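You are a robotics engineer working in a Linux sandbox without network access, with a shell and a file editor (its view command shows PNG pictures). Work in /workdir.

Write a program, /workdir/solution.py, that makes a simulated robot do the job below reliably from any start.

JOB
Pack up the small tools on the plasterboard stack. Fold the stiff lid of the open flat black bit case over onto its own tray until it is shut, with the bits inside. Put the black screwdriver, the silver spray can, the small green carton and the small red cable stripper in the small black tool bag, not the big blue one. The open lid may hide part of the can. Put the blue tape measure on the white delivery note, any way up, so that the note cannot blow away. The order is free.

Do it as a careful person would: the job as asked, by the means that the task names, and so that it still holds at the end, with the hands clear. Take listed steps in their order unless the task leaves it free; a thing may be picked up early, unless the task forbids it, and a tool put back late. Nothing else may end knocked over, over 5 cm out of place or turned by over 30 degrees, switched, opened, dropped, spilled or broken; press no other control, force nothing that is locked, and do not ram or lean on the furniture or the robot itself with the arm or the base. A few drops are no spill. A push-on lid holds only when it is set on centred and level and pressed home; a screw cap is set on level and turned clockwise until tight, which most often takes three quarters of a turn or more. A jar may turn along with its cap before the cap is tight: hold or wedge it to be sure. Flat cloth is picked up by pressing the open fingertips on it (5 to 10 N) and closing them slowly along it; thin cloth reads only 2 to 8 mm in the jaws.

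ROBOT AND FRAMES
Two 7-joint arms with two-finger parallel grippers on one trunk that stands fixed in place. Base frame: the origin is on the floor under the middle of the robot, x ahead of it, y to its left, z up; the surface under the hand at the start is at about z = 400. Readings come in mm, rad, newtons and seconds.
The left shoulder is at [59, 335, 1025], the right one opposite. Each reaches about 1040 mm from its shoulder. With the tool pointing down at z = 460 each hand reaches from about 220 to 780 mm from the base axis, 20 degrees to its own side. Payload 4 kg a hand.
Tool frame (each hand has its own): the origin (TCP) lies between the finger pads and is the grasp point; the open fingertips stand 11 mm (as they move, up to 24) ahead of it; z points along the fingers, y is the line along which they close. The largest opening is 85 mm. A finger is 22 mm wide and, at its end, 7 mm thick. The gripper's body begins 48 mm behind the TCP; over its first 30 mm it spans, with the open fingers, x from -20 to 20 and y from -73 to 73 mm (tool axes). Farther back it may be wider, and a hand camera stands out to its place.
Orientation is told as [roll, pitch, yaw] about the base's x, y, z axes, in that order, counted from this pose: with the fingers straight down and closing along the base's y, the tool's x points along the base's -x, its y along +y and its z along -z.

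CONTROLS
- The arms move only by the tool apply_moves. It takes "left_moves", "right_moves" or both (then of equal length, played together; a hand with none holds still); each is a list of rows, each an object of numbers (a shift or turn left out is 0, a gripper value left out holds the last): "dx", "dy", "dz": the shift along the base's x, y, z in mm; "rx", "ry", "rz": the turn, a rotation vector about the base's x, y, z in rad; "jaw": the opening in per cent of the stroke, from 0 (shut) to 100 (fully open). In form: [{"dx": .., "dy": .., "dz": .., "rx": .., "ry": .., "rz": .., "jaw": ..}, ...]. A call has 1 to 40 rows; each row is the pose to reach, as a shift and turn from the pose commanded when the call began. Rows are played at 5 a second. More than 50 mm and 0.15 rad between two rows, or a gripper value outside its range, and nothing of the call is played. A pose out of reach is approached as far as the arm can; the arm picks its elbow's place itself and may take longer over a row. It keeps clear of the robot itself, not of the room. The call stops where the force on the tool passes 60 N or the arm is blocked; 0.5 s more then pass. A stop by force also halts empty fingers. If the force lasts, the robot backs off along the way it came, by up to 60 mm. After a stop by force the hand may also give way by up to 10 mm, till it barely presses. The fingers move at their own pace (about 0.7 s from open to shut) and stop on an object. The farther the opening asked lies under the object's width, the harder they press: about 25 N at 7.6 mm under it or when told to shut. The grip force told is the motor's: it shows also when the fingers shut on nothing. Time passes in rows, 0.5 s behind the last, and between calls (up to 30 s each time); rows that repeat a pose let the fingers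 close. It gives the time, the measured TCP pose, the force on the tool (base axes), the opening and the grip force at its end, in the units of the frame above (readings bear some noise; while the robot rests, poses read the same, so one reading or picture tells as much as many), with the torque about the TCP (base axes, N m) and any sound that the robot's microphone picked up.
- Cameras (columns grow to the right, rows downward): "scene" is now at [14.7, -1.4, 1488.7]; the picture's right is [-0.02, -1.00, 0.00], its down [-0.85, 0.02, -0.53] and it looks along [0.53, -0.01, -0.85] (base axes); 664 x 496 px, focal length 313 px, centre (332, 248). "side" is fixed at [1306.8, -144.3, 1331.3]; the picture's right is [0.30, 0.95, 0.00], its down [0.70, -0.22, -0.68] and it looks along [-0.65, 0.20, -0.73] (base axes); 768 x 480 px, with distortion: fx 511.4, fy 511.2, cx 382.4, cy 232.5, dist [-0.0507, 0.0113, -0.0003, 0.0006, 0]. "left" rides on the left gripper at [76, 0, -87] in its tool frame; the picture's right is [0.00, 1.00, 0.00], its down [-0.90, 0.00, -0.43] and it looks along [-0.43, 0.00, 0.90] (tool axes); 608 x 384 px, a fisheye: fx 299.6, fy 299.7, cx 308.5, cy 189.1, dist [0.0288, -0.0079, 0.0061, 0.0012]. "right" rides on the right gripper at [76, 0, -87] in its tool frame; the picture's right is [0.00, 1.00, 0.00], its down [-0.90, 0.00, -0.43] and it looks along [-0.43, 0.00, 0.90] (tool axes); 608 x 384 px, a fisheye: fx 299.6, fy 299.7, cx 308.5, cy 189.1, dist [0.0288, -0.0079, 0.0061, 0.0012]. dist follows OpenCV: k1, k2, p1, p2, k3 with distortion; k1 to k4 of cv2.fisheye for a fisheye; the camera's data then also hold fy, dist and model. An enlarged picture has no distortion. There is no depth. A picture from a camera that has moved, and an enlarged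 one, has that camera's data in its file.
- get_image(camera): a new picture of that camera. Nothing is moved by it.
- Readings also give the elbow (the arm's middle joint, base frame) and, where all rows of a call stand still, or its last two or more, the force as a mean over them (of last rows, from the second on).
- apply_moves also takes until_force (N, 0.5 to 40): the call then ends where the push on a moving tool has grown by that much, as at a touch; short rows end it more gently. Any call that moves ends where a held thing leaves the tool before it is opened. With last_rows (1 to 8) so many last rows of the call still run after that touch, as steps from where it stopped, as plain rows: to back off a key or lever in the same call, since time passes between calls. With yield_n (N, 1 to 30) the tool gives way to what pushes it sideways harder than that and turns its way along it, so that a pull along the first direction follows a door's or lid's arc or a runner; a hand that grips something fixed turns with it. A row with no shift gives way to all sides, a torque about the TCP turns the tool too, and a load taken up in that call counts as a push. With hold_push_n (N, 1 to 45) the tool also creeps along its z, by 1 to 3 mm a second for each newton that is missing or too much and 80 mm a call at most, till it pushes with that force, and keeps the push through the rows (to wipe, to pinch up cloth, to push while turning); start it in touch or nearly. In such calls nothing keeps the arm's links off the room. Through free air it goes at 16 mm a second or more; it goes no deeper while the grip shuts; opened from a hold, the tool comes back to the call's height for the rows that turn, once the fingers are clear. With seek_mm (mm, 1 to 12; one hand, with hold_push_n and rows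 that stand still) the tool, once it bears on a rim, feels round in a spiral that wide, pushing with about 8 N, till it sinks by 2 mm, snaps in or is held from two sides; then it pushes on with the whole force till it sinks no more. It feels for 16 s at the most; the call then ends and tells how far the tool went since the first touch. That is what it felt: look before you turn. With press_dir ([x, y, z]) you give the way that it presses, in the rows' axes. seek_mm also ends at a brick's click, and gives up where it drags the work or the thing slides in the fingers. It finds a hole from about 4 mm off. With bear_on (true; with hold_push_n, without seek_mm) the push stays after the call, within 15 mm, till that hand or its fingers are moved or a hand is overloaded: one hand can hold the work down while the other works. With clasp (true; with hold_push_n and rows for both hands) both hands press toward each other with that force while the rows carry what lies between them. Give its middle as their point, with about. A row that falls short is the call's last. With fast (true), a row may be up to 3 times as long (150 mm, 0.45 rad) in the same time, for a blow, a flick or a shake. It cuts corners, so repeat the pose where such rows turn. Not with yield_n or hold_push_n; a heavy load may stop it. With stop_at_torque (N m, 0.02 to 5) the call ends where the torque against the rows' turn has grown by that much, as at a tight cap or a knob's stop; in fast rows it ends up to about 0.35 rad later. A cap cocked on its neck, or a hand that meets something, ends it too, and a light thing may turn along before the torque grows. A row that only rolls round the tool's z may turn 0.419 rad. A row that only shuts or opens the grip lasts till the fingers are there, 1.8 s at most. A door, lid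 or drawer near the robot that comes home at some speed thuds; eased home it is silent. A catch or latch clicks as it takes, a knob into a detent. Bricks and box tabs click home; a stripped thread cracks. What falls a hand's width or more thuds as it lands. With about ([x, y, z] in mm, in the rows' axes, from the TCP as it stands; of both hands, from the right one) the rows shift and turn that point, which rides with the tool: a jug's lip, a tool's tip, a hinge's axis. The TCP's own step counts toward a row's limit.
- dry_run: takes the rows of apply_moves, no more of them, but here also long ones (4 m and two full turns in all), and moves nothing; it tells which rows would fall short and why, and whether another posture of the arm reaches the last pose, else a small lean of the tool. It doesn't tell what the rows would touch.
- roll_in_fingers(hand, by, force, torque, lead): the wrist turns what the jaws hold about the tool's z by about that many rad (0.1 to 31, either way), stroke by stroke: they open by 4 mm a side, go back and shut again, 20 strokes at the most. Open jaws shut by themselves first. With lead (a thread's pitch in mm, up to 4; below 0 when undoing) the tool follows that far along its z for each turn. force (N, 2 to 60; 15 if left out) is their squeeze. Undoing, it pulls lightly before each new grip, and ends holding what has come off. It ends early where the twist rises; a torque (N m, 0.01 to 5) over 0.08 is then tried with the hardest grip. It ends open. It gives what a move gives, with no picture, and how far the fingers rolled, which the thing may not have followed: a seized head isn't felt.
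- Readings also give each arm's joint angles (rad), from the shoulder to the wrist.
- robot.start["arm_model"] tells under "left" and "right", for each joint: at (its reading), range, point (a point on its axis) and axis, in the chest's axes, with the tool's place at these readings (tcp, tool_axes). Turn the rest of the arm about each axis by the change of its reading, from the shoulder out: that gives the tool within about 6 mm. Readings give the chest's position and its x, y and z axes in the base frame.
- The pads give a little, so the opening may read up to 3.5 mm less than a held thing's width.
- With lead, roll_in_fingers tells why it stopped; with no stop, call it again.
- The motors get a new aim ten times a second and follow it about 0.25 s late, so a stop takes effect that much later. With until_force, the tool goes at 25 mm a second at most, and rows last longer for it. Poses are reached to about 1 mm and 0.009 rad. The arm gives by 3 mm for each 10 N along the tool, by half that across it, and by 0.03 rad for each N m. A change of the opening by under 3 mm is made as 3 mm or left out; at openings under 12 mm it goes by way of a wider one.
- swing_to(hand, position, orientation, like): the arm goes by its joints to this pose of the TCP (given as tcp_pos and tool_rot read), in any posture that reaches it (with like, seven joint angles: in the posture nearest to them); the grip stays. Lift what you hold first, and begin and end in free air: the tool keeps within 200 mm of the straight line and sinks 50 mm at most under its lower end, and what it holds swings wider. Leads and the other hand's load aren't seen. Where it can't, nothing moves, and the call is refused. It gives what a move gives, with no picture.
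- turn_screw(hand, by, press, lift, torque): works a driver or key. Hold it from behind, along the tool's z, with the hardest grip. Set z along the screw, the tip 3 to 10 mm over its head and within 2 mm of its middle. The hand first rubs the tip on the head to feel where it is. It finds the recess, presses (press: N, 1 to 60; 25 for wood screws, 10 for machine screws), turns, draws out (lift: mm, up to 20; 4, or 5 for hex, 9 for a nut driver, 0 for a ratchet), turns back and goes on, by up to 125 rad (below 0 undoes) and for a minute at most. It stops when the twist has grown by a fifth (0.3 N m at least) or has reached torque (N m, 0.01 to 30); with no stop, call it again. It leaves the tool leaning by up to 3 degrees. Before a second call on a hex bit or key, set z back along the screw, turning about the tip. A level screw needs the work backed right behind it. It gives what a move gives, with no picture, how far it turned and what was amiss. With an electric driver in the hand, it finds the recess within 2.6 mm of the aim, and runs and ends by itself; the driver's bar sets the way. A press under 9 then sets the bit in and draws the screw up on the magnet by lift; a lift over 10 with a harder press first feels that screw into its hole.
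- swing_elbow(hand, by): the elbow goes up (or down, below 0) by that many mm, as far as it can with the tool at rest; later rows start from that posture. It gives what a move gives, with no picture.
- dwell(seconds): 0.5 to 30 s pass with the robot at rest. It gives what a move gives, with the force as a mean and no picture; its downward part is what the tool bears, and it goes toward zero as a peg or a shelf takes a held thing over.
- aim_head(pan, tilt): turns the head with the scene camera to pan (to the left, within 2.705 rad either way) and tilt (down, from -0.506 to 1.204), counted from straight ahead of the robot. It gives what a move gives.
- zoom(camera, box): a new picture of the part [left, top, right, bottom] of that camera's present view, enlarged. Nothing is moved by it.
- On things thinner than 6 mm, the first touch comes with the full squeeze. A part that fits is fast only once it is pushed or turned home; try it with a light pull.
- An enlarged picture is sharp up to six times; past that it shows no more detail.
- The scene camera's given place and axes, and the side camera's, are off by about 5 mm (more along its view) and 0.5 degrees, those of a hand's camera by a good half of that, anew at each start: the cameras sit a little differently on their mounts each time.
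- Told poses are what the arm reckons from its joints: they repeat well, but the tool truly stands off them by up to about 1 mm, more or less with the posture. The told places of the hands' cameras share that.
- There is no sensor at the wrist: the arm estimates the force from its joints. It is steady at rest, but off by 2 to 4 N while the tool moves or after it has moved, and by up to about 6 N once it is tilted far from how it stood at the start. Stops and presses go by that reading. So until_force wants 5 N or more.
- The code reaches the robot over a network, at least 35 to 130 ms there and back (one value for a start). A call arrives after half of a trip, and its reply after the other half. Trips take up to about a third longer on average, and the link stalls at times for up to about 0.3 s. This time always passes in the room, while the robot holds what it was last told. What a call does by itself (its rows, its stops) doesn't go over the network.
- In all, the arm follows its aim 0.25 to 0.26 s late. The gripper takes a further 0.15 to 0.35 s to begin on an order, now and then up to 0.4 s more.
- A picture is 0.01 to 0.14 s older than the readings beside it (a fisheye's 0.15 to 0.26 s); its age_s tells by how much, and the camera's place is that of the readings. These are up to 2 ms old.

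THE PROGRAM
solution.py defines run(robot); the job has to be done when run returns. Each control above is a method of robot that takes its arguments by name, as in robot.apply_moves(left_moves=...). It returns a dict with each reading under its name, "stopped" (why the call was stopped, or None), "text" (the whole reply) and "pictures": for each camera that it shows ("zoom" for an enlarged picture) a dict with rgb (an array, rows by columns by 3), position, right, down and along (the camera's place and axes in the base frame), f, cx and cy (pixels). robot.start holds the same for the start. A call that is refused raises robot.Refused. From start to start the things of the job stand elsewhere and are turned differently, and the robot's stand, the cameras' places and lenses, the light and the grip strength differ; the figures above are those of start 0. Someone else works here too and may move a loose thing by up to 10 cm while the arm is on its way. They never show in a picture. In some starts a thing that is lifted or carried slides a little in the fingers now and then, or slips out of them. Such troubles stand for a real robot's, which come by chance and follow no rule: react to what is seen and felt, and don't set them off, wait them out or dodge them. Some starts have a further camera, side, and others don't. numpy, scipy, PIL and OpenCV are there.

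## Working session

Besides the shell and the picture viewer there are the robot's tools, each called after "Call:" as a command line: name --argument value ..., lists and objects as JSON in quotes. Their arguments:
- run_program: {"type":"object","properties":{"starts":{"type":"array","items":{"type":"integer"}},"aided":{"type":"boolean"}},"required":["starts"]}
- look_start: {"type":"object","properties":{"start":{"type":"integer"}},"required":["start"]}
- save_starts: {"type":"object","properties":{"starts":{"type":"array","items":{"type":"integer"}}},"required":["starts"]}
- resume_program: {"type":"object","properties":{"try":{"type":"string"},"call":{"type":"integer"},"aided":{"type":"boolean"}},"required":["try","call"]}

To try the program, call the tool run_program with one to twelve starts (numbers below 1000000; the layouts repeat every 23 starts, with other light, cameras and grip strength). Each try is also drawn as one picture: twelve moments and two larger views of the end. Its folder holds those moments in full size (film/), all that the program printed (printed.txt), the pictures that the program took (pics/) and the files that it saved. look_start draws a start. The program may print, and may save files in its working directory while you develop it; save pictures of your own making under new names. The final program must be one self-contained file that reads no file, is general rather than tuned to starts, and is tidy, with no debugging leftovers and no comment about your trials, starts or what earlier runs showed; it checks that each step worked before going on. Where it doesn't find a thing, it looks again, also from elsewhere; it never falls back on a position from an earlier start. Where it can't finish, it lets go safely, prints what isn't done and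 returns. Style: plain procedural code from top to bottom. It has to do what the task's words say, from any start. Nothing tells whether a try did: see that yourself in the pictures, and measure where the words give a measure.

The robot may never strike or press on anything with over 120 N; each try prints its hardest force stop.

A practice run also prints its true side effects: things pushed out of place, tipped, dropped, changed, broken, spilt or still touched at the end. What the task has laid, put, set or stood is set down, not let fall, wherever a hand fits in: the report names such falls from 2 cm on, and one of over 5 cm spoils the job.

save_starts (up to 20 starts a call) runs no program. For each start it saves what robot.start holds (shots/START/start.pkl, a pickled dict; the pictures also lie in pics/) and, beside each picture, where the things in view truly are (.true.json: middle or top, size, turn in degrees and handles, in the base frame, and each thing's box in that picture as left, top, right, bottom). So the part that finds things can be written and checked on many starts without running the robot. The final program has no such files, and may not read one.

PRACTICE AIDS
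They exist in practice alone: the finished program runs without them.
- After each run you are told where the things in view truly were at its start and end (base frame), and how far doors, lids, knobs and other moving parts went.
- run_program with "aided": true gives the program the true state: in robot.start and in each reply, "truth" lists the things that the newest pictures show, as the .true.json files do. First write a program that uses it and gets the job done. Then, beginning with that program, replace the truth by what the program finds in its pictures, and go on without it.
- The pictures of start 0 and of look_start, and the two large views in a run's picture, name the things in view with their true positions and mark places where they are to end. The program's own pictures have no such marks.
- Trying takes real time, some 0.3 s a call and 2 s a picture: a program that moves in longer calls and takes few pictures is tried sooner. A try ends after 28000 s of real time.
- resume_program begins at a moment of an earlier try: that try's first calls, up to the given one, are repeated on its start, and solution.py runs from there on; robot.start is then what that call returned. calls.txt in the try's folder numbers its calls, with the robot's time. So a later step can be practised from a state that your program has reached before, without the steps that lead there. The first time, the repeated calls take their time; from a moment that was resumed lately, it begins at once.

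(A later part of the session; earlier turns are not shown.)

View /workdir/runs/008_start2/film.png

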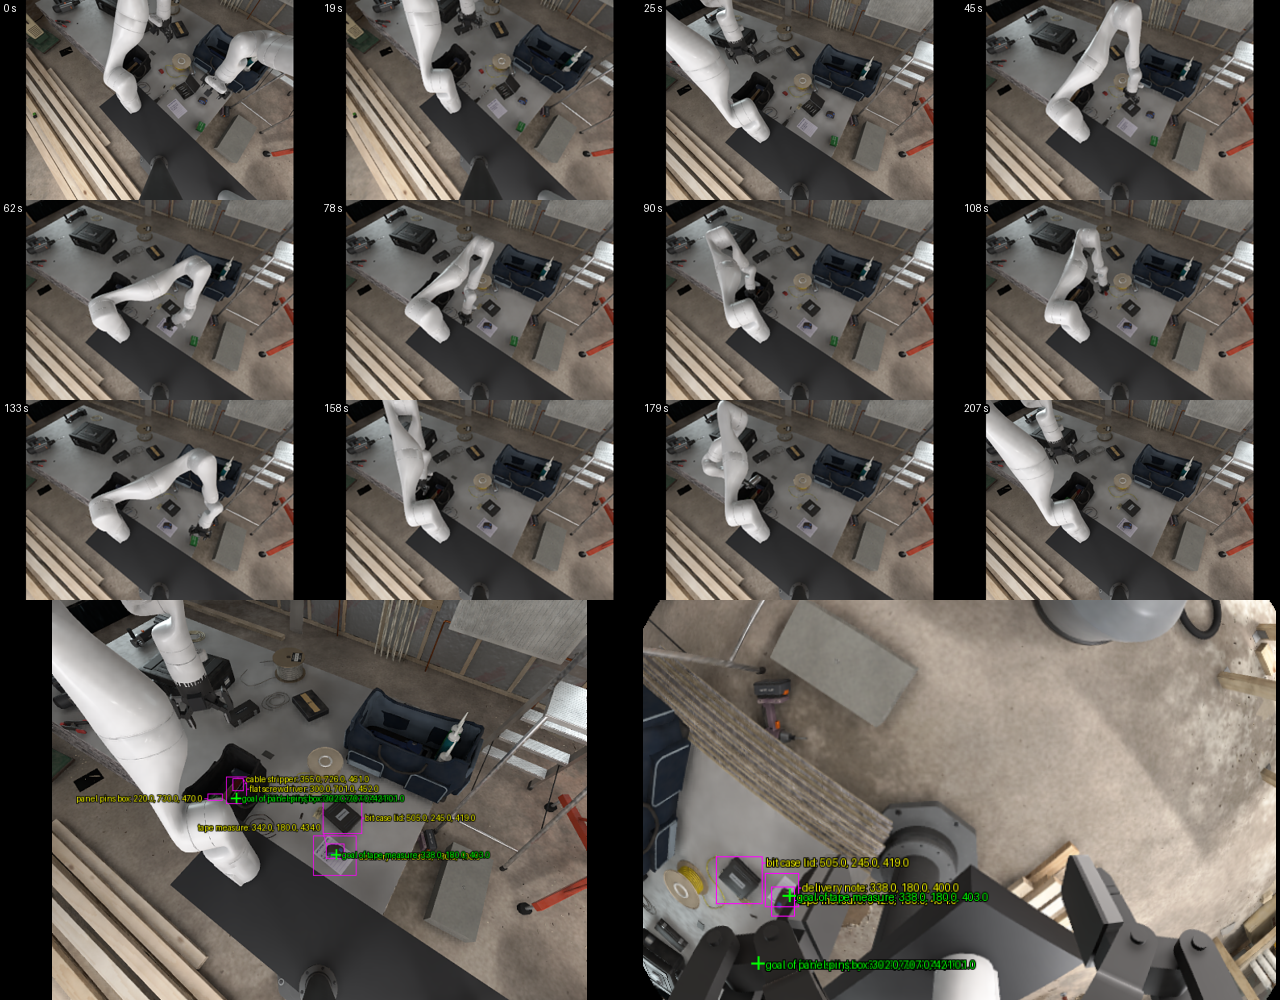

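```bash
cd /workdir; cut -c1-220 runs/008_start2/log.txt | head -150
```

```text
 > survey
    #1 5s apply right n=24 [695.0, 170.0, 860.0] w 85.1 0.1 F [0.7, 0.3, 0.2] J [0.7, 1.3, 0.4, 0.3, -0.3, 1.3, -0.0]
    #3 8s apply right n=9 [490.0, 41.0, 861.0] w 85.1 0.1 F [2.3, 0.8, 0.3] J [0.9, 0.7, 0.4, 1.5, -0.3, 0.8, 0.1]
    #5 13s apply right n=23 [300.0, -600.0, 950.0] w 85.1 0.0 F [0.0, -0.1, 0.5] J [-0.0, 0.3, 1.1, 1.9, -0.3, 1.0, 0.4]
    #6 19s apply left n=24 [480.0, 613.0, 860.0] w 85.1 0.1 F [0.8, -1.0, -0.2] J [-0.8, 0.5, -0.3, 1.9, 0.3, 0.4, -0.3]
    #8 22s apply left n=11 [310.0, 493.0, 860.0] w 85.1 0.1 F [0.3, -0.2, 0.2] J [-0.9, 0.2, -0.4, 2.4, 0.3, 0.4, -0.3]
    #10 24s apply left n=7 [300.0, 600.0, 950.0] w 85.1 0.0 F [0.4, -1.3, -0.8] J [-1.1, 0.3, -0.3, 1.9, 0.1, 1.0, -0.1]
 < survey None cpu 0.2
 find carton [0, 1, 2, 3, 5, 6, 7, 8] (array([352.  , -57.  ,  -2.84]), 0, 0) true (array([352.  , -57.  ,  -2.84]), 0) 0.0s
 find stripper [0, 1, 2, 3, 5, 6, 7, 8] (array([504.  , 537.  ,  -1.75]), 0, 0) true (array([504.  , 537.  ,  -1.75]), 0) 0.0s
 find screwdriver [0, 1, 2, 3, 5, 6, 7, 8] (array([300., 350.,   0.]), 0, 0) true (array([300., 350.,   0.]), 0) 0.0s
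 find can [0, 1, 2, 3, 5, 6, 7, 8] (array([709. , 334. ,  -2.2]), 0, 0) true (array([709. , 334. ,  -2.2]), 0) 0.0s
 find tape [0, 1, 2, 3, 5, 6, 7, 8] (array([536.  ,  68.  ,  -1.36]), 0, 0) true (array([536.  ,  68.  ,  -1.36]), 0) 0.0s
 find note [0, 1, 2, 3, 5, 6, 7, 8] (array([340.  , 180.  ,   1.48]), 0, 0) true (array([340.  , 180.  ,   1.48]), 0) 0.0s
 find case [0, 1, 2, 3, 5, 6, 7, 8] (array([507.27, 244.94,   2.93]), 0, 0) true (array([507.27, 244.94,   2.93]), 0) 0.0s
 find bag [0, 1, 2, 3, 5, 6, 7, 8] (array([302. , 707. ,   0.1]), 0, 0) true (array([302. , 707. ,   0.1]), 0) 0.0s
 find big bag [0, 1, 2, 3, 5, 6, 7, 8] (array([962.  , 175.  ,   1.64]), 0, 0) true (array([962.  , 175.  ,   1.64]), 0) 0.0s
 find spool [0, 1, 2, 3, 5, 6, 7, 8] (array([683., 451.,   0.]), 0, 0) true (array([683., 451.,   0.]), 0) 0.0s
 > shut_case
    #18 30s apply left n=18 [534.0, 240.0, 644.0] w 85.1 0.1 F [0.3, -0.5, 1.0] J [-0.0, 1.1, -0.3, 1.7, 0.6, 0.5, -0.5]
    find case [9] (array([507.27, 244.94,   2.93]), 0, 0) true (array([507.27, 244.94,   2.93]), 0) 0.0s
    #21 32s apply left n=4 [624.0, 219.0, 644.0] w 0.0 23.8 F [-0.9, -0.7, -0.1] J [-0.0, 1.2, -0.4, 1.3, 0.5, 0.7, -0.4]
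    #22 33s apply left n=4 [624.0, 220.0, 512.0] w 0.0 24.5 F [-0.2, -0.1, -1.1] J [0.0, 1.4, -0.3, 1.2, 0.6, 0.6, -0.4]
    #23 40s apply left n=28 [480.0, 251.0, 456.0] w 0.0 23.9 F [0.0, -0.1, 0.1] J [0.2, 1.4, -0.0, 1.7, 0.6, 0.0, -0.6]
    #24 42s apply left n=14 [480.0, 251.0, 446.0] w 0.0 21.0 F [-0.2, -0.2, 1.3] J [0.2, 1.5, -0.0, 1.7, 0.6, 0.0, -0.6] heard: click stopped in row 10 (left hand): the force on the tool changed by as much as was asked; 
    #25 44s apply left n=5 [479.0, 251.0, 600.0] w 0.0 23.8 F [0.3, 0.9, 1.3] J [0.1, 1.1, -0.1, 1.9, 0.6, 0.2, -0.5]
    #26 45s apply left n=1 [479.0, 251.0, 599.0] w 85.1 0.1 F [0.2, 0.8, 1.3] J [0.1, 1.1, -0.1, 1.9, 0.6, 0.2, -0.5]
    find case [10] (array([507.27, 244.94,   2.93]), 6, 0) true (array([507.27, 244.94,   2.93]), 6) 0.0s
 < shut_case True cpu 0.8
 > deliver tape
    > take tape
       > choose_plan
       < choose_plan ('left', np.float64(0.2), array([ 3.29,  0.  , 54.05,  0.  , -0.35,  0.  ]), None, array([0., 0., 7.])) cpu 0.1
       #30 49s apply left n=13 [537.0, 65.0, 559.0] w 85.1 0.0 F [0.7, -0.7, 0.6] J [0.4, 1.5, -0.4, 1.0, 0.8, 1.1, 0.3]
       find tape [11] (array([536.  ,  68.  ,  -1.36]), 0, 0) true (array([536.  ,  68.  ,  -1.36]), 0) 0.0s
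       > choose_plan
       < choose_plan ('left', np.float64(0.1), array([ 3.29,  0.  , 54.05,  0.  , -0.35,  0.  ]), None, array([0., 0., 7.])) cpu 0.1
       #34 51s apply left n=4 [537.0, 65.0, 496.0] w 60.0 0.1 F [0.2, -0.8, 0.6] J [0.5, 1.6, -0.4, 0.9, 0.8, 1.1, 0.3]
       #35 53s apply left n=10 [537.0, 64.0, 455.0] w 60.0 0.1 F [1.0, 0.5, 0.4] J [0.5, 1.7, -0.4, 0.8, 0.8, 1.1, 0.3]
       #36 55s apply left n=1 [537.0, 64.0, 455.0] w 32.0 25.6 F [0.2, 0.8, 1.1] J [0.5, 1.7, -0.4, 0.8, 0.8, 1.1, 0.3]
       #37 57s apply left n=5 [537.0, 65.0, 480.0] w 32.0 26.1 F [-0.3, -1.0, -2.6] J [0.5, 1.6, -0.4, 0.9, 0.8, 1.1, 0.3]
    < take True cpu 0.2
    > put_on_table
       > carry_over
          #39 59s apply left n=9 [341.0, 177.0, 479.0] w 32.0 25.5 F [0.4, -0.2, -1.5] J [0.5, 1.4, -0.2, 1.7, 1.0, 0.5, -0.4]
       < carry_over [341.37 177.01 454.05  -1.14  -0.35   0.  ] cpu 0.0
       > touch_down
          #40 60s apply left n=2 [342.0, 177.0, 469.0] w 32.0 26.1 F [0.3, 0.0, -1.6] J [0.5, 1.5, -0.2, 1.7, 1.0, 0.4, -0.4]
          #41 62s apply left n=9 [342.0, 177.0, 456.0] w 32.0 25.9 F [1.5, -0.2, -2.8] J [0.5, 1.5, -0.2, 1.7, 1.0, 0.4, -0.4] stopped in row 7 (left hand): the force on the tool changed by as much as was asked; the comm
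       < touch_down 1.554929285871708 cpu 0.0
       #42 64s apply left n=1 [342.0, 177.0, 456.0] w 46.5 0.1 F [1.6, -0.1, -0.8] J [0.5, 1.5, -0.2, 1.7, 1.0, 0.4, -0.4]
       #43 65s apply left n=6 [342.0, 177.0, 556.0] w 46.5 0.1 F [-0.6, 0.2, 0.1] J [0.5, 1.3, -0.2, 1.9, 0.9, 0.5, -0.3]
       #44 67s apply left n=1 [342.0, 177.0, 556.0] w 85.1 0.0 F [-0.5, 0.2, 0.1] J [0.5, 1.3, -0.2, 1.9, 0.9, 0.5, -0.3]
       find tape [12] (array([342.  , 180.  ,  -1.15]), 0, 0) true (array([342.  , 180.  ,  -1.15]), 0) 0.0s
    < put_on_table True cpu 0.0
    find note [13] (array([338.  , 180.  ,   1.46]), 0, 0) true (array([338.  , 180.  ,   1.46]), 0) 0.0s
 < deliver True cpu 0.2
 > deliver screwdriver
    > take screwdriver
       > choose_plan
       < choose_plan ('left', np.float64(0.6), array([-47.44,   0.  ,  28.02,   0.  ,  -0.35,   0.  ]), None, array([0., 0., 7.])) cpu 0.4
       #49 70s apply left n=12 [252.0, 350.0, 531.0] w 85.1 0.1 F [-0.1, -0.7, 1.3] J [-0.0, 1.4, 0.0, 2.2, 0.7, -0.0, -0.7]
       find screwdriver [14] (array([300., 350.,   0.]), 0, 0) true (array([300., 350.,   0.]), 0) 0.0s
       > choose_plan
       < choose_plan ('left', np.float64(0.5), array([-47.44,   0.  ,  28.02,   0.  ,  -0.35,   0.  ]), None, array([0., 0., 7.])) cpu 0.3
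       #53 72s apply left n=4 [252.0, 350.0, 462.0] w 60.5 0.2 F [0.6, -0.4, 0.4] J [-0.0, 1.5, 0.0, 2.0, 0.7, -0.1, -0.6]
       #54 75s apply left n=8 [253.0, 350.0, 428.0] w 60.5 0.0 F [-0.1, -0.5, -1.6] J [-0.0, 1.6, 0.0, 1.9, 0.7, -0.1, -0.6]
       #55 76s apply left n=1 [253.0, 350.0, 428.0] w 33.6 28.9 F [0.0, -0.4, -1.4] J [-0.0, 1.6, 0.0, 1.9, 0.7, -0.1, -0.6]
       #56 78s apply left n=5 [252.0, 350.0, 455.0] w 33.6 27.8 F [-1.0, 0.6, -1.7] J [-0.0, 1.5, 0.1, 2.0, 0.7, -0.1, -0.6]
    < take True cpu 0.8
    > put_in_bag
       > carry_over
          #58 81s apply left n=13 [252.0, 703.0, 659.0] w 33.6 28.4 F [-2.3, -0.2, -2.0] J [-1.1, 1.1, -0.3, 1.7, 0.7, 0.8, 0.2]
       < carry_over [252.27 701.77 457.52   0.1   -0.35   0.  ] cpu 0.0
       find bag [15] (array([302. , 707. ,   0.1]), 0, 0) true (array([302. , 707. ,   0.1]), 0) 0.0s
       #61 82s apply left n=2 [253.0, 702.0, 658.0] w 33.6 28.3 F [-2.6, -0.1, -1.9] J [-1.1, 1.1, -0.3, 1.7, 0.7, 0.8, 0.2]
       > touch_down
          #62 83s apply left n=2 [252.0, 702.0, 658.0] w 33.6 28.7 F [-1.6, 0.8, -1.2] J [-1.1, 1.1, -0.3, 1.7, 0.7, 0.8, 0.2]
          #63 85s apply left n=6 [253.0, 702.0, 527.0] w 33.6 28.7 F [-1.8, -0.3, -2.5] J [-1.0, 1.4, -0.2, 1.6, 0.8, 0.7, 0.1]
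          #64 90s apply left n=28 [253.0, 702.0, 474.0] w 33.6 27.9 F [-1.6, -0.6, 0.6] J [-1.0, 1.5, -0.2, 1.5, 0.8, 0.6, 0.1] stopped in row 20 (left hand): the force on the tool changed by as much as was asked; the co
       < touch_down 16.376703639072502 cpu 0.0
       #65 91s apply left n=1 [253.0, 702.0, 474.0] w 47.6 0.1 F [-2.1, 0.0, 0.3] J [-1.0, 1.5, -0.2, 1.5, 0.8, 0.6, 0.1]
       #66 93s apply left n=8 [252.0, 702.0, 644.0] w 47.6 0.1 F [-1.3, -0.2, -0.3] J [-1.1, 1.1, -0.3, 1.7, 0.7, 0.8, 0.2]
       #67 94s apply left n=1 [252.0, 702.0, 644.0] w 85.1 0.1 F [-1.3, -0.1, -0.2] J [-1.1, 1.1, -0.3, 1.7, 0.7, 0.8, 0.2]
    < put_in_bag True cpu 0.1
 < deliver True cpu 0.9
 > deliver stripper
    > take stripper
       > choose_plan
       < choose_plan ('left', np.float64(0.5), array([ 0.  ,  0.  , 25.82,  3.14,  0.  ,  0.  ]), None, array([0., 0., 7.])) cpu 0.6
       #70 98s apply left n=14 [505.0, 536.0, 639.0] w 85.1 0.1 F [0.2, 0.8, -0.4] J [-0.5, 1.0, -0.1, 1.7, 0.1, 0.4, -1.1]
       find stripper [16] (array([504.  , 537.  ,  -1.75]), 0, 0) true (array([504.  , 537.  ,  -1.75]), 0) 0.0s
       > choose_plan
       < choose_plan ('left', np.float64(0.3), array([ 0.  ,  0.  , 25.82,  3.14,  0.  ,  0.  ]), None, array([0., 0., 7.])) cpu 0.7
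       #74 101s apply left n=6 [503.0, 538.0, 555.0] w 85.1 0.0 F [-0.7, -0.4, 0.1] J [-0.5, 1.2, -0.0, 1.6, 0.1, 0.3, -1.0]
       find stripper [17] (array([504.  , 537.  ,  -1.75]), 0, 0) true (array([504.  , 537.  ,  -1.75]), 0) 0.0s
       > choose_plan
       < choose_plan ('left', np.float64(0.3), array([ 0.  ,  0.  , 25.82,  3.14,  0.  ,  0.  ]), None, array([0., 0., 7.])) cpu 0.6
       #78 104s apply left n=5 [504.0, 537.0, 456.0] w 58.4 0.1 F [-0.7, -2.3, 1.0] J [-0.4, 1.5, -0.0, 1.4, 0.1, 0.2, -1.0]
       #79 106s apply left n=8 [504.0, 537.0, 426.0] w 58.4 0.0 F [1.0, -1.6, -0.1] J [-0.5, 1.5, -0.0, 1.4, 0.2, 0.2, -1.1]
       #80 108s apply left n=1 [504.0, 537.0, 426.0] w 29.9 30.3 F [1.1, -1.6, -0.4] J [-0.5, 1.5, -0.0, 1.4, 0.2, 0.2, -1.1]
       #81 110s apply left n=5 [504.0, 537.0, 452.0] w 29.9 30.3 F [-0.2, -1.0, -0.9] J [-0.5, 1.5, -0.0, 1.4, 0.1, 0.2, -1.1]
    < take True cpu 2.0
    > put_in_bag
       > carry_over
          #83 114s apply left n=19 [362.0, 714.0, 656.0] w 29.9 30.4 F [-0.2, 0.1, 0.8] J [-0.8, 1.0, 0.2, 1.7, -0.4, 0.5, -1.8]
       < carry_over [361.67 713.27 454.82   3.04   0.     0.  ] cpu 0.0
       find bag [18] (array([302. , 707. ,   0.1]), 0, 0) true (array([302. , 707. ,   0.1]), 0) 0.0s
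       #86 115s apply left n=2 [362.0, 714.0, 656.0] w 29.9 30.3 F [0.3, 0.5, 0.9] J [-0.8, 1.0, 0.2, 1.7, -0.4, 0.5, -1.8]
       > touch_down
          #87 116s apply left n=2 [361.0, 713.0, 656.0] w 29.9 30.5 F [0.4, 0.2, 0.1] J [-0.8, 1.0, 0.2, 1.7, -0.4, 0.5, -1.8]
          #88 118s apply left n=6 [362.0, 713.0, 524.0] w 29.9 30.4 F [-0.7, -0.4, 1.1] J [-0.8, 1.3, 0.1, 1.6, -0.5, 0.3, -1.7]
          #89 122s apply left n=28 [362.0, 714.0, 488.0] w 29.9 30.1 F [-0.3, -0.6, 1.1] J [-0.8, 1.4, 0.1, 1.5, -0.5, 0.3, -1.7] stopped in row 16 (left hand): the force on the tool changed by as much as was asked; the 
       < touch_down 33.484837276035705 cpu 0.0
       #90 123s apply left n=1 [362.0, 713.0, 488.0] w 43.9 0.0 F [-0.5, 0.7, 1.0] J [-0.8, 1.4, 0.1, 1.5, -0.5, 0.3, -1.7]
       #91 125s apply left n=7 [362.0, 713.0, 643.0] w 43.9 0.0 F [-0.6, 1.1, 0.8] J [-0.8, 1.0, 0.2, 1.7, -0.5, 0.5, -1.7]
       #92 126s apply left n=1 [362.0, 713.0, 642.0] w 85.1 0.0 F [-0.6, 1.1, 0.8] J [-0.8, 1.0, 0.2, 1.7, -0.5, 0.5, -1.7]
    < put_in_bag True cpu 0.1
 < deliver True cpu 2.1
 > deliver carton
    > take carton
       > choose_plan
       < choose_plan ('left', np.float64(1.9), array([-2.45,  0.  , 35.73,  3.14, -0.35,  0.  ]), None, array([0., 0., 7.])) cpu 0.6
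       #95 133s apply left n=26 [354.0, -56.0, 540.0] w 85.1 0.0 F [-1.7, -0.9, 0.3] J [0.5, 1.4, -0.3, 1.4, 0.1, 0.6, -1.0]
       find carton [19] (array([352.  , -57.  ,  -2.84]), 0, 0) true (array([352.  , -57.  ,  -2.84]), 0) 0.0s
       > choose_plan
       < choose_plan ('left', np.float64(1.6), array([-2.45,  0.  , 35.73,  3.14, -0.35,  0.  ]), None, array([0., 0., 7.])) cpu 0.6
       #99 135s apply left n=4 [355.0, -56.0, 469.0] w 78.0 0.0 F [-0.6, -0.3, -0.3] J [0.6, 1.5, -0.3, 1.3, 0.1, 0.6, -1.0]
       #100 137s apply left n=8 [354.0, -56.0, 436.0] w 78.0 0.0 F [-1.6, 0.0, 0.2] J [0.6, 1.6, -0.3, 1.2, 0.1, 0.6, -0.9]
       #101 139s apply left n=1 [354.0, -57.0, 437.0] w 49.2 30.1 F [-1.4, -0.1, 0.1] J [0.6, 1.6, -0.3, 1.2, 0.1, 0.6, -0.9]
       #102 141s apply left n=5 [354.0, -56.0, 462.0] w 49.2 29.8 F [-2.5, 0.1, -1.5] J [0.6, 1.5, -0.3, 1.3, 0.1, 0.6, -1.0]
    < take True cpu 1.3
    > put_in_bag
       > carry_over
          #104 147s apply left n=25 [221.0, 714.0, 668.0] w 49.2 29.7 F [-1.4, -0.9, -0.5] J [-0.8, 1.0, 0.1, 1.9, 0.7, 0.5, 0.1]
       < carry_over [220.87 713.56 467.47   0.1   -0.35   0.21] cpu 0.0
       find bag [20] (array([302. , 707. ,   0.1]), 0, 0) true (array([302. , 707. ,   0.1]), 0) 0.0s
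       #107 148s apply left n=2 [222.0, 713.0, 668.0] w 49.2 29.8 F [-0.3, -0.8, -1.5] J [-0.8, 1.0, 0.1, 1.9, 0.7, 0.5, 0.1]
       > touch_down
          #108 149s apply left n=2 [221.0, 714.0, 668.0] w 49.2 30.4 F [-0.8, -0.9, -2.5] J [-0.8, 1.0, 0.1, 1.9, 0.7, 0.5, 0.1]
          #109 151s apply left n=6 [220.0, 713.0, 538.0] w 49.2 29.7 F [0.2, 0.1, -1.3] J [-0.7, 1.3, 0.2, 1.8, 0.7, 0.3, -0.1]
          #110 155s apply left n=28 [220.0, 714.0, 496.0] w 49.2 29.9 F [-1.6, -0.7, 1.6] J [-0.7, 1.4, 0.2, 1.7, 0.7, 0.2, -0.1] stopped in row 17 (left hand): the force on the tool changed by as much as was asked; the 
       < touch_down 28.12587414144167 cpu 0.0
       #111 156s apply left n=1 [220.0, 714.0, 496.0] w 63.7 0.1 F [-2.0, -0.4, 0.0] J [-0.7, 1.4, 0.2, 1.7, 0.7, 0.3, -0.1]
       #112 158s apply left n=8 [220.0, 713.0, 653.0] w 63.7 0.0 F [-1.1, -2.3, -0.3] J [-0.8, 1.0, 0.1, 1.9, 0.7, 0.4, 0.1]
       #113 159s apply left n=1 [221.0, 713.0, 653.0] w 85.1 0.1 F [-1.1, -2.4, -0.3] J [-0.8, 1.0, 0.1, 1.9, 0.7, 0.4, 0.1]
    < put_in_bag True cpu 0.1
 < deliver True cpu 1.4
 > deliver can
    > take can
```

```bash
cd /workdir; cut -c1-260 runs/008_start2/log.txt | tail -n +150; ls -la runs/008_start2; du -sh runs; df -h /workdir | tail -1
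```

```text
    > take can
       > choose_plan
       < choose_plan ('left', np.float64(3.5), array([27.09, -0.  , 32.06,  3.14,  0.47,  0.  ]), None, array([-23.51, -32.36,   7.  ])) cpu 0.9
       #116 165s apply left n=21 [693.0, 312.0, 538.0] w 85.1 0.1 F [0.5, -1.6, 1.0] J [0.5, 1.5, 0.5, 1.2, -0.2, 0.4, -1.3]
       find can [21] (array([709. , 334. ,  -2.2]), 0, 0) true (array([709. , 334. ,  -2.2]), 0) 0.0s
       > choose_plan
       < choose_plan ('left', np.float64(3.4), array([27.09, -0.  , 32.06,  3.14,  0.47,  0.  ]), None, array([-23.51, -32.36,   7.  ])) cpu 0.8
       #120 168s apply left n=4 [693.0, 312.0, 482.0] w 80.5 0.0 F [1.2, -0.8, 0.3] J [0.5, 1.6, 0.5, 1.1, -0.2, 0.4, -1.3]
       #121 171s apply left n=12 [694.0, 312.0, 432.0] w 80.5 0.0 F [1.7, -1.0, 1.7] J [0.5, 1.7, 0.6, 1.0, -0.2, 0.4, -1.3]
       #122 173s apply left n=1 [694.0, 312.0, 432.0] w 52.0 30.7 F [1.6, -0.8, 1.4] J [0.5, 1.7, 0.6, 1.0, -0.2, 0.4, -1.3]
       #123 175s apply left n=8 [669.0, 280.0, 460.0] w 52.0 30.4 F [1.8, 0.1, -1.3] J [0.6, 1.6, 0.5, 1.1, -0.2, 0.3, -1.3]
    < take True cpu 1.7
    > put_in_bag
       > carry_over
          #125 179s apply left n=19 [303.0, 692.0, 663.0] w 52.0 30.1 F [-0.3, -1.2, -0.5] J [-0.8, 1.2, 0.8, 1.9, 1.6, -1.3, -0.5]
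       < carry_over [303.57 692.08 463.2   -0.1    0.47  -0.14] cpu 0.0
       find bag [22] (array([303. , 707. ,   0.1]), 0, 0) true (array([303. , 707. ,   0.1]), 0) 0.0s
       #128 181s apply left n=2 [305.0, 692.0, 663.0] w 52.0 29.7 F [0.3, -0.9, -0.1] J [-0.8, 1.2, 0.8, 1.9, 1.6, -1.3, -0.5]
       > touch_down
          #129 182s apply left n=2 [304.0, 692.0, 664.0] w 52.0 30.9 F [0.5, -0.8, -0.5] J [-0.8, 1.2, 0.8, 1.9, 1.6, -1.3, -0.5]
          #130 183s apply left n=6 [306.0, 692.0, 533.0] w 52.0 29.9 F [0.6, -0.1, 0.6] J [-0.8, 1.5, 0.7, 1.8, 1.4, -1.2, -0.4]
          #131 187s apply left n=28 [305.0, 692.0, 489.0] w 52.0 30.4 F [1.4, -1.2, 0.8] J [-0.8, 1.6, 0.7, 1.7, 1.3, -1.2, -0.4] stopped in row 18 (left hand): the force on the tool changed by as much as was asked; the commanded pose now l
       < touch_down 25.79823983233996 cpu 0.0
       #132 189s apply left n=1 [305.0, 692.0, 489.0] w 66.0 0.0 F [1.4, -1.0, 0.9] J [-0.8, 1.6, 0.7, 1.7, 1.3, -1.2, -0.4]
       #133 191s apply left n=8 [305.0, 692.0, 650.0] w 65.5 0.0 F [-0.1, -2.3, -0.2] J [-0.8, 1.2, 0.8, 1.9, 1.6, -1.2, -0.5]
       #134 192s apply left n=1 [305.0, 692.0, 650.0] w 85.1 0.0 F [-0.1, -2.2, 0.0] J [-0.8, 1.2, 0.8, 1.9, 1.6, -1.2, -0.5]
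    < put_in_bag True cpu 0.1
 < deliver True cpu 1.8
 #135 195s apply left n=13 [300.0, 600.0, 950.0] w 85.1 0.1 F [0.7, -0.2, -0.4] J [0.1, 0.9, 1.8, 2.0, 2.3, -1.5, -2.1]
 #136 207s swing left n=0 [300.0, 600.0, 950.0] w 85.1 0.0 F [0.2, 0.9, -0.5] J [-0.8, 0.2, 0.0, 1.9, -0.0, 1.0, -0.0]
total 18992
drwxr-xr-x  4 agent agent     4096 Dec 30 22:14 .
drwxr-xr-x 13 agent agent     4096 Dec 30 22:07 ..
-rw-r--r--  1 agent agent     2875 Jan  1  1970 calls.txt
drwxr-xr-x  2 agent agent     4096 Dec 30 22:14 film
-rw-r--r--  1 agent agent  1661258 Jan  1  1970 film.png
-rw-r--r--  1 agent agent    16465 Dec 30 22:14 log.txt
drwxr-xr-x  2 agent agent     4096 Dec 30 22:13 pics
-rw-r--r--  1 agent agent        0 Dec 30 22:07 printed.txt
-rw-r--r--  1 agent agent 17735305 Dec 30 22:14 rec.pkl
-rw-r--r--  1 agent agent      105 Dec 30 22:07 solution.py
210M	runs
/dev/vda        252G  1.7G   80G   3% /
```

Call:
run_program --starts '[0,1,3,4,8]' --aided true

```text
start 0: the program ran to its end; ended at 239 s after 152 calls; force stops 0; side effects: none; picture: runs/009_start0/film.png
truly, at the start (base frame, mm): bit case lid middle [644.0, -178.0, 468.0], turned to 100.0 degrees (shut 0.0, open 110.0); flat screwdriver middle [530.0, 106.0, 415.0], turned -45.0 degrees; small tool bag top [784.0, 357.0, 421.0], turned -39.0 degrees; silicone spray can middle [808.0, -195.0, 426.0], turned -81.0 degrees; cable stripper middle [682.0, 41.0, 413.0], turned 45.0 degrees; panel pins box middle [319.0, -131.0, 420.0], turned -98.0 degrees; tape measure middle [558.0, -310.0, 433.0], turned 58.0 degrees; delivery note middle [438.0, -42.0, 400.0], its own corners [[348.0, -49.0, 400.0], [415.0, -130.0, 400.0], [529.0, -36.0, 400.0], [462.0, 45.0, 400.0]],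 100% lying open
truly, at the end (base frame, mm): bit case lid middle [602.0, -111.0, 419.0], turned to -0.0 degrees (shut 0.0, open 110.0); flat screwdriver middle [775.0, 357.0, 448.0], turned -38.0 degrees; silicone spray can middle [807.0, 311.0, 473.0], turned 9.0 degrees; cable stripper middle [873.0, 375.0, 435.0], turned -41.0 degrees; panel pins box middle [735.0, 332.0, 454.0], turned -38.0 degrees; tape measure middle [439.0, -42.0, 434.0], turned 100.0 degrees; delivery note middle [439.0, -42.0, 400.0], its own corners [[348.0, -49.0, 400.0], [415.0, -130.0, 400.0], [529.0, -36.0, 400.0], [462.0, 45.0, 400.0]], 100% lying open
truly, parts that move: bit case lid turns from 0 (shut) to 110 (open) degrees: 100 at the start, -0 to 100 on the way, -0 at the end

start 1: the program ran to its end; ended at 656 s after 459 calls; force stops 0; side effects: cable stripper was let fall 3 cm into its place; picture: runs/009_start1/film.png
truly, at the start (base frame, mm): bit case lid middle [679.0, -143.0, 468.0], turned to 100.0 degrees (shut 0.0, open 110.0); flat screwdriver middle [508.0, 130.0, 415.0], turned 142.0 degrees; small tool bag top [819.0, 392.0, 421.0], turned -39.0 degrees; silicone spray can middle [843.0, -159.0, 426.0], turned -81.0 degrees; cable stripper middle [716.0, 204.0, 413.0], turned -25.0 degrees; panel pins box middle [311.0, -45.0, 420.0], turned -78.0 degrees; tape measure middle [700.0, -214.0, 433.0], turned -35.0 degrees; delivery note middle [474.0, -7.0, 400.0], its own corners [[383.0, -13.0, 400.0], [450.0, -95.0, 400.0], [564.0, -1.0, 400.0], [498.0, 80.0, 400.0]], 100% lying open; frame sealant cartridge middle [716.0, -521.0, 570.0], turned -5.0 degrees
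truly, at the end (base frame, mm): bit case lid middle [639.0, -76.0, 419.0], turned to -0.0 degrees (shut 0.0, open 110.0); flat screwdriver middle [797.0, 379.0, 446.0], turned 164.0 degrees; small tool bag top [819.0, 392.0, 421.0], turned -39.0 degrees; silicone spray can middle [632.0, 189.0, 428.0], turned -30.0 degrees; cable stripper middle [889.0, 411.0, 434.0], turned -41.0 degrees; panel pins box middle [787.0, 446.0, 469.0], turned -37.0 degrees; tape measure middle [474.0, -6.0, 433.0], turned -21.0 degrees; delivery note middle [474.0, -7.0, 400.0], its own corners [[383.0, -13.0, 400.0], [450.0, -95.0, 400.0], [564.0, -1.0, 400.0], [498.0, 80.0, 400.0]], 100% lying open
truly, parts that move: bit case lid turns from 0 (shut) to 110 (open) degrees: 100 at the start, -0 to 100 on the way, -0 at the end
Not done: the spray can is not in the bag

start 3: the program ran to its end; ended at 508 s after 324 calls; force stops 0; side effects: none; picture: runs/009_start3/film.png
truly, at the start (base frame, mm): bit case lid middle [714.0, -178.0, 468.0], turned to 100.0 degrees (shut 0.0, open 110.0); flat screwdriver middle [601.0, 106.0, 415.0], turned -45.0 degrees; small tool bag top [854.0, 357.0, 421.0], turned -39.0 degrees; silicone spray can middle [879.0, -194.0, 426.0], turned -81.0 degrees; cable stripper middle [768.0, 139.0, 413.0], turned 13.0 degrees; panel pins box middle [349.0, -208.0, 420.0], turned 166.0 degrees; tape measure middle [651.0, -337.0, 433.0], turned -82.0 degrees; delivery note middle [509.0, -42.0, 400.0], its own corners [[419.0, -49.0, 400.0], [485.0, -130.0, 400.0], [600.0, -36.0, 400.0], [533.0, 45.0, 400.0]], 100% lying open
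truly, at the end (base frame, mm): bit case lid middle [673.0, -112.0, 419.0], turned to -0.0 degrees (shut 0.0, open 110.0); flat screwdriver middle [874.0, 345.0, 448.0], turned -32.0 degrees; small tool bag top [854.0, 357.0, 421.0], turned -39.0 degrees; silicone spray can middle [430.0, -194.0, 426.0], turned 90.0 degrees; cable stripper middle [919.0, 400.0, 436.0], turned -29.0 degrees; panel pins box middle [842.0, 412.0, 470.0], turned 164.0 degrees; tape measure middle [510.0, -41.0, 434.0], turned -81.0 degrees; delivery note middle [507.0, -44.0, 400.0], its own corners [[416.0, -51.0, 400.0], [484.0, -132.0, 400.0], [597.0, -37.0, 400.0], [530.0, 44.0, 400.0]], 100% lying open
truly, parts that move: bit case lid turns from 0 (shut) to 110 (open) degrees: 100 at the start, -0 to 100 on the way, -0 at the end
Not done: the spray can is not in the bag

start 4: the program ran to its end; ended at 250 s after 152 calls; force stops 0; side effects: none; picture: runs/009_start4/film.png
truly, at the start (base frame, mm): bit case lid middle [644.0, -178.0, 468.0], turned to 100.0 degrees (shut 0.0, open 110.0); flat screwdriver middle [530.0, 106.0, 415.0], turned -45.0 degrees; small tool bag top [784.0, 357.0, 421.0], turned -39.0 degrees; silicone spray can middle [808.0, -195.0, 426.0], turned -81.0 degrees; cable stripper middle [724.0, 64.0, 413.0], turned -73.0 degrees; panel pins box middle [373.0, -206.0, 420.0], turned 120.0 degrees; tape measure middle [493.0, -256.0, 433.0], turned -127.0 degrees; delivery note middle [438.0, -42.0, 400.0], its own corners [[348.0, -49.0, 400.0], [415.0, -130.0, 400.0], [529.0, -36.0, 400.0], [462.0, 45.0, 400.0]], 100% lying open
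truly, at the end (base frame, mm): bit case lid middle [602.0, -111.0, 419.0], turned to -0.0 degrees (shut 0.0, open 110.0); flat screwdriver middle [775.0, 358.0, 448.0], turned -38.0 degrees; small tool bag top [784.0, 357.0, 421.0], turned -39.0 degrees; silicone spray can middle [830.0, 399.0, 461.0], turned 55.0 degrees; cable stripper middle [857.0, 317.0, 475.0], turned -49.0 degrees; panel pins box middle [751.0, 332.0, 460.0], turned 159.0 degrees; tape measure middle [439.0, -41.0, 433.0], turned -140.0 degrees; delivery note middle [438.0, -43.0, 400.0], its own corners [[347.0, -49.0, 400.0], [414.0, -130.0, 400.0], [528.0, -37.0, 400.0], [462.0, 45.0, 400.0]], 100% lying open
truly, parts that move: bit case lid turns from 0 (shut) to 110 (open) degrees: 100 at the start, -0 to 100 on the way, -0 at the end

start 8: the program ran to its end; ended at 255 s after 153 calls; force stops 0; side effects: none; picture: runs/009_start8/film.png
truly, at the start (base frame, mm): bit case lid middle [714.0, -178.0, 468.0], turned to 100.0 degrees (shut 0.0, open 110.0); flat screwdriver middle [558.0, 128.0, 415.0], turned 127.0 degrees; small tool bag top [854.0, 357.0, 421.0], turned -39.0 degrees; silicone spray can middle [879.0, -195.0, 426.0], turned -81.0 degrees; cable stripper middle [635.0, 163.0, 413.0], turned 136.0 degrees; panel pins box middle [343.0, -185.0, 420.0], turned -132.0 degrees; tape measure middle [411.0, -111.0, 433.0], turned 115.0 degrees; delivery note middle [509.0, -42.0, 400.0], its own corners [[419.0, -49.0, 400.0], [485.0, -130.0, 400.0], [600.0, -36.0, 400.0], [533.0, 45.0, 400.0]], 100% lying open
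truly, at the end (base frame, mm): bit case lid middle [675.0, -111.0, 419.0], turned to -0.0 degrees (shut 0.0, open 110.0); flat screwdriver middle [833.0, 359.0, 431.0], turned 143.0 degrees; small tool bag top [855.0, 357.0, 421.0], turned -39.0 degrees; silicone spray can middle [792.0, 344.0, 456.0], turned -98.0 degrees; cable stripper middle [833.0, 380.0, 451.0], turned 150.0 degrees; panel pins box middle [910.0, 342.0, 470.0], turned -35.0 degrees; tape measure middle [510.0, -42.0, 434.0], turned 129.0 degrees; delivery note middle [507.0, -44.0, 400.0], its own corners [[417.0, -51.0, 400.0], [484.0, -132.0, 400.0], [598.0, -37.0, 400.0], [531.0, 43.0, 400.0]], 100% lying open
truly, parts that move: bit case lid turns from 0 (shut) to 110 (open) degrees: 100 at the start, -0 to 100 on the way, -0 at the end
```

```bash
cd /workdir; awk '/> deliver can/{f=1} f' runs/009_start1/log.txt | cut -c1-250 | head -90
```

```text
 > deliver can
    > take can
       > choose_plan
          #117 177s apply left n=20 [300.0, 600.0, 950.0] w 85.2 0.1 F [-2.4, -1.0, -0.3] J [-0.5, 0.2, 0.4, 1.9, -0.1, 1.0, 0.1]
       < choose_plan ('right', np.float64(8.8), array([27.09, -0.  , 32.06,  3.14,  0.47,  0.  ]), array([631.  , 189.13,   3.67]), array([-59.26,  -9.39,   7.  ])) cpu 1.7
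       #120 183s apply right n=25 [815.0, -163.0, 550.0] w 85.2 0.0 F [-0.2, -1.7, -1.2] J [0.3, 1.5, 0.1, 0.9, -0.2, 0.3, 0.0]
       find can [20] (array([ 843.  , -159.  ,   -2.98]), 0, 0) true (array([ 843.  , -159.  ,   -2.98]), 0) 0.0s
       > choose_plan
       < choose_plan ('right', np.float64(8.2), array([27.09, -0.  , 32.06,  3.14,  0.47,  0.  ]), array([631.  , 189.13,   3.67]), array([-59.26,  -9.39,   7.  ])) cpu 1.8
       #124 186s apply right n=4 [817.0, -163.0, 482.0] w 80.4 0.2 F [-0.2, 0.8, -1.2] J [0.3, 1.7, 0.1, 0.7, -0.2, 0.3, 0.0]
       #125 189s apply right n=11 [816.0, -164.0, 432.0] w 80.4 0.0 F [0.0, 0.0, -1.7] J [0.3, 1.8, 0.2, 0.5, -0.2, 0.3, -0.0]
       #126 191s apply right n=1 [816.0, -164.0, 432.0] w 51.6 36.4 F [-0.2, 0.1, -2.4] J [0.3, 1.8, 0.2, 0.5, -0.2, 0.3, -0.0]
       #127 193s apply right n=9 [758.0, -172.0, 459.0] w 51.6 36.5 F [-0.5, -0.6, -1.8] J [0.3, 1.6, 0.1, 1.0, -0.2, 0.0, 0.1]
    < take True cpu 3.5
    > put_on_table
       > carry_over
          #129 197s apply right n=14 [607.0, 176.0, 457.0] w 51.6 36.4 F [-0.8, 1.0, -1.7] J [0.9, 1.7, 0.3, 0.8, -0.3, 0.2, -0.2]
       < carry_over [607.54 175.58 432.06   0.52   0.47   0.  ] cpu 0.0
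       > touch_down
          #130 198s apply right n=2 [608.0, 175.0, 447.0] w 51.6 36.3 F [-3.1, -0.1, -3.9] J [0.9, 1.7, 0.3, 0.8, -0.3, 0.2, -0.2]
          #131 200s apply right n=9 [608.0, 176.0, 432.0] w 51.6 36.6 F [0.6, 0.4, -0.8] J [0.9, 1.7, 0.3, 0.7, -0.3, 0.2, -0.2] stopped in row 7 (right hand): the force on the tool changed by as much as was asked; the commanded pose now l
       < touch_down 0.1397618966361165 cpu 0.0
       #132 201s apply right n=1 [608.0, 176.0, 432.0] w 65.5 0.0 F [0.6, 0.2, -0.9] J [0.9, 1.7, 0.3, 0.7, -0.3, 0.2, -0.2]
       #133 203s apply right n=6 [608.0, 175.0, 532.0] w 65.5 0.1 F [0.0, -0.6, -1.1] J [0.9, 1.5, 0.2, 1.0, -0.3, 0.2, -0.1]
       #134 204s apply right n=1 [608.0, 175.0, 532.0] w 85.2 0.1 F [0.0, -0.7, -1.2] J [0.9, 1.5, 0.2, 1.0, -0.3, 0.2, -0.1]
       find can [21] (array([632.  , 189.  ,  -2.62]), 0, 0) true (array([632.  , 189.  ,  -2.62]), 0) 0.0s
    < put_on_table True cpu 0.1
    > take can
       > choose_plan
          #136 212s apply right n=32 [300.0, -600.0, 950.0] w 85.2 0.0 F [0.7, 0.6, -0.9] J [-0.1, 0.3, 0.9, 1.9, -0.3, 1.0, 0.3]
       < choose_plan ('left', np.float64(3.6), array([-25.56,  -0.  ,  32.35,   3.14,   0.37,   0.  ]), None, array([0., 0., 7.])) cpu 0.8
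       #139 217s apply left n=22 [653.0, 201.0, 553.0] w 85.2 0.0 F [-2.9, -0.6, -0.8] J [0.6, 1.4, 0.4, 1.4, -0.4, 0.2, -0.7]
       find can [22] (array([632.  , 189.  ,  -2.62]), 0, 0) true (array([632.  , 189.  ,  -2.62]), 0) 0.0s
       > choose_plan
       < choose_plan ('left', np.float64(3.0), array([-25.56,  -0.  ,  32.35,   3.14,   0.37,   0.  ]), None, array([0., 0., 7.])) cpu 0.9
       #143 220s apply left n=4 [654.0, 202.0, 482.0] w 80.4 0.1 F [-0.6, 0.5, 1.4] J [0.6, 1.5, 0.4, 1.3, -0.4, 0.2, -0.7]
       #144 222s apply left n=11 [654.0, 202.0, 432.0] w 80.4 0.1 F [-0.7, 2.2, -0.2] J [0.6, 1.6, 0.4, 1.2, -0.5, 0.2, -0.7]
       #145 224s apply left n=1 [654.0, 202.0, 433.0] w 51.6 36.1 F [-0.9, 1.9, -0.1] J [0.6, 1.6, 0.4, 1.2, -0.5, 0.2, -0.7]
       #146 226s apply left n=5 [654.0, 201.0, 459.0] w 51.6 36.8 F [-1.1, 0.2, -2.6] J [0.6, 1.6, 0.4, 1.3, -0.4, 0.1, -0.7]
    < take True cpu 1.8
    > put_in_bag
       > carry_over
          #148 230s apply left n=13 [808.0, 408.0, 663.0] w 51.6 35.8 F [-3.0, 0.6, -0.4] J [-0.3, 1.3, -0.3, 0.9, 0.0, 0.6, 0.5]
       < carry_over [807.6  408.47 462.48  -0.26   0.37  -0.07] cpu 0.0
       find bag [23] (array([820.  , 392.  ,  -0.68]), 0, 0) true (array([820.  , 392.  ,  -0.68]), 0) 0.0s
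       #151 232s apply left n=2 [807.0, 409.0, 663.0] w 51.6 36.9 F [-3.0, 0.0, -0.3] J [-0.3, 1.3, -0.3, 0.9, 0.0, 0.6, 0.5]
       > touch_down
          #152 233s apply left n=2 [808.0, 408.0, 664.0] w 51.6 36.6 F [-3.2, 0.2, 0.2] J [-0.3, 1.3, -0.3, 0.9, 0.0, 0.6, 0.5]
          #153 234s apply left n=6 [807.0, 408.0, 531.0] w 51.6 35.8 F [-1.2, 1.2, -2.0] J [-0.3, 1.6, -0.3, 0.7, 0.0, 0.6, 0.5]
          #154 236s apply left n=27 [808.0, 408.0, 518.0] w 51.6 35.7 F [-3.0, -1.1, 1.0] J [-0.3, 1.6, -0.3, 0.7, 0.0, 0.6, 0.5] stopped in row 8 (left hand): the force on the tool changed by as much as was asked; the commanded pose now li
       < touch_down 55.9212116687886 cpu 0.0
       #155 238s apply left n=5 [807.0, 409.0, 664.0] w 51.6 36.4 F [-0.9, -0.5, -2.0] J [-0.3, 1.3, -0.3, 0.9, 0.0, 0.6, 0.5]
       #157 239s apply left n=3 [837.0, 397.0, 662.0] w 51.6 36.1 F [-1.3, 0.5, -3.3] J [-0.2, 1.3, -0.1, 0.8, 0.1, 0.6, 0.4]
       > touch_down
          #158 240s apply left n=2 [837.0, 398.0, 662.0] w 51.6 35.9 F [-1.1, 0.4, -2.0] J [-0.2, 1.3, -0.1, 0.8, 0.1, 0.6, 0.4]
          #159 242s apply left n=6 [837.0, 397.0, 532.0] w 51.6 36.1 F [-2.3, 0.3, -2.0] J [-0.2, 1.6, -0.1, 0.6, 0.1, 0.5, 0.4]
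          #160 245s apply left n=28 [840.0, 396.0, 512.0] w 51.1 35.8 F [-2.5, 0.7, -2.4] J [-0.2, 1.7, -0.1, 0.6, 0.1, 0.6, 0.4] stopped in row 11 (left hand): the force on the tool changed by as much as was asked; the commanded pose now l
       < touch_down 49.82121166878858 cpu 0.0
       #161 246s apply left n=5 [837.0, 398.0, 664.0] w 51.1 36.1 F [0.4, -0.2, -0.7] J [-0.2, 1.3, -0.1, 0.8, 0.1, 0.6, 0.4]
       #163 248s apply left n=3 [812.0, 430.0, 663.0] w 51.1 36.0 F [-2.6, 0.0, -2.0] J [-0.1, 1.3, -0.0, 1.0, 0.1, 0.4, 0.3]
       > touch_down
          #164 248s apply left n=2 [812.0, 430.0, 662.0] w 51.1 35.3 F [-2.5, 0.0, -1.6] J [-0.1, 1.3, -0.0, 1.0, 0.1, 0.4, 0.3]
          #165 250s apply left n=6 [812.0, 430.0, 534.0] w 51.1 36.1 F [-1.1, 2.6, -2.0] J [-0.1, 1.5, 0.0, 0.9, 0.1, 0.3, 0.3]
          #166 252s apply left n=28 [814.0, 430.0, 523.0] w 51.1 35.9 F [-1.0, 0.8, -0.1] J [-0.1, 1.5, 0.0, 0.8, 0.1, 0.3, 0.3] stopped in row 7 (left hand): the force on the tool changed by as much as was asked; the commanded pose now li
       < touch_down 58.72594333214636 cpu 0.0
       #167 254s apply left n=5 [811.0, 430.0, 662.0] w 51.1 36.3 F [-0.8, 2.0, -1.2] J [-0.1, 1.3, -0.0, 1.0, 0.1, 0.4, 0.3]
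       #169 256s apply left n=8 [825.0, 383.0, 663.0] w 51.1 36.1 F [-2.8, 2.6, -2.1] J [-0.4, 1.4, -0.6, 0.8, 0.3, 0.7, 1.3]
       > touch_down
          #170 257s apply left n=2 [824.0, 381.0, 663.0] w 51.1 35.9 F [-1.2, 3.6, -2.4] J [-0.4, 1.4, -0.6, 0.8, 0.3, 0.7, 1.2]
          #171 259s apply left n=6 [825.0, 381.0, 534.0] w 51.1 35.8 F [-1.5, 1.2, -1.9] J [-0.3, 1.7, -0.6, 0.6, 0.3, 0.7, 1.4]
          #172 261s apply left n=28 [825.0, 381.0, 515.0] w 51.1 35.9 F [-1.0, 0.7, 0.2] J [-0.3, 1.7, -0.6, 0.5, 0.3, 0.7, 1.4] stopped in row 9 (left hand): the force on the tool changed by as much as was asked; the commanded pose now li
       < touch_down 50.32594333214638 cpu 0.0
       #173 263s apply left n=5 [824.0, 382.0, 663.0] w 51.1 35.8 F [-0.9, 1.5, -1.1] J [-0.4, 1.4, -0.5, 0.8, 0.3, 0.7, 1.3]
    < put_in_bag False cpu 0.2
    > give_up_load
       > put_on_table
          > carry_over
             #175 268s apply left n=21 [644.0, 211.0, 576.0] w 51.1 35.8 F [-1.9, 2.1, -2.4] J [0.7, 1.4, 0.7, 1.3, -0.5, 0.6, -1.2]
          < carry_over [643.78 211.27 432.35   1.05   0.37   0.  ] cpu 0.0
          > touch_down
             #176 268s apply left n=2 [644.0, 211.0, 576.0] w 51.1 36.0 F [-2.0, 2.0, -2.4] J [0.7, 1.4, 0.7, 1.3, -0.5, 0.6, -1.2]
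             #177 270s apply left n=6 [644.0, 212.0, 445.0] w 51.1 35.6 F [0.1, 1.9, -2.0] J [0.7, 1.7, 0.6, 1.1, -0.6, 0.5, -1.3]
             #178 272s apply left n=9 [644.0, 211.0, 438.0] w 51.1 36.2 F [-0.4, 2.3, -0.2] J [0.7, 1.7, 0.6, 1.0, -0.6, 0.5, -1.3] stopped in row 6 (left hand): the force on the tool changed by as much as was asked; the commanded pose now li
          < touch_down 5.750192765572933 cpu 0.0
          #179 273s apply left n=1 [644.0, 211.0, 437.0] w 65.3 0.1 F [-0.3, 2.0, -0.5] J [0.7, 1.7, 0.6, 1.0, -0.6, 0.5, -1.3]
          #180 275s apply left n=6 [644.0, 211.0, 537.0] w 65.3 0.1 F [-0.6, 1.1, 0.9] J [0.7, 1.5, 0.6, 1.2, -0.5, 0.6, -1.2]
          #181 276s apply left n=1 [644.0, 211.0, 537.0] w 85.2 0.1 F [-0.6, 1.1, 0.8] J [0.7, 1.5, 0.6, 1.2, -0.5, 0.6, -1.2]
          find can [24] (array([632.  , 187.  ,  -2.08]), 0, 0) true (array([632.  , 187.  ,  -2.08]), 0) 0.0s
       < put_on_table True cpu 0.1
    < give_up_load None cpu 0.1
```

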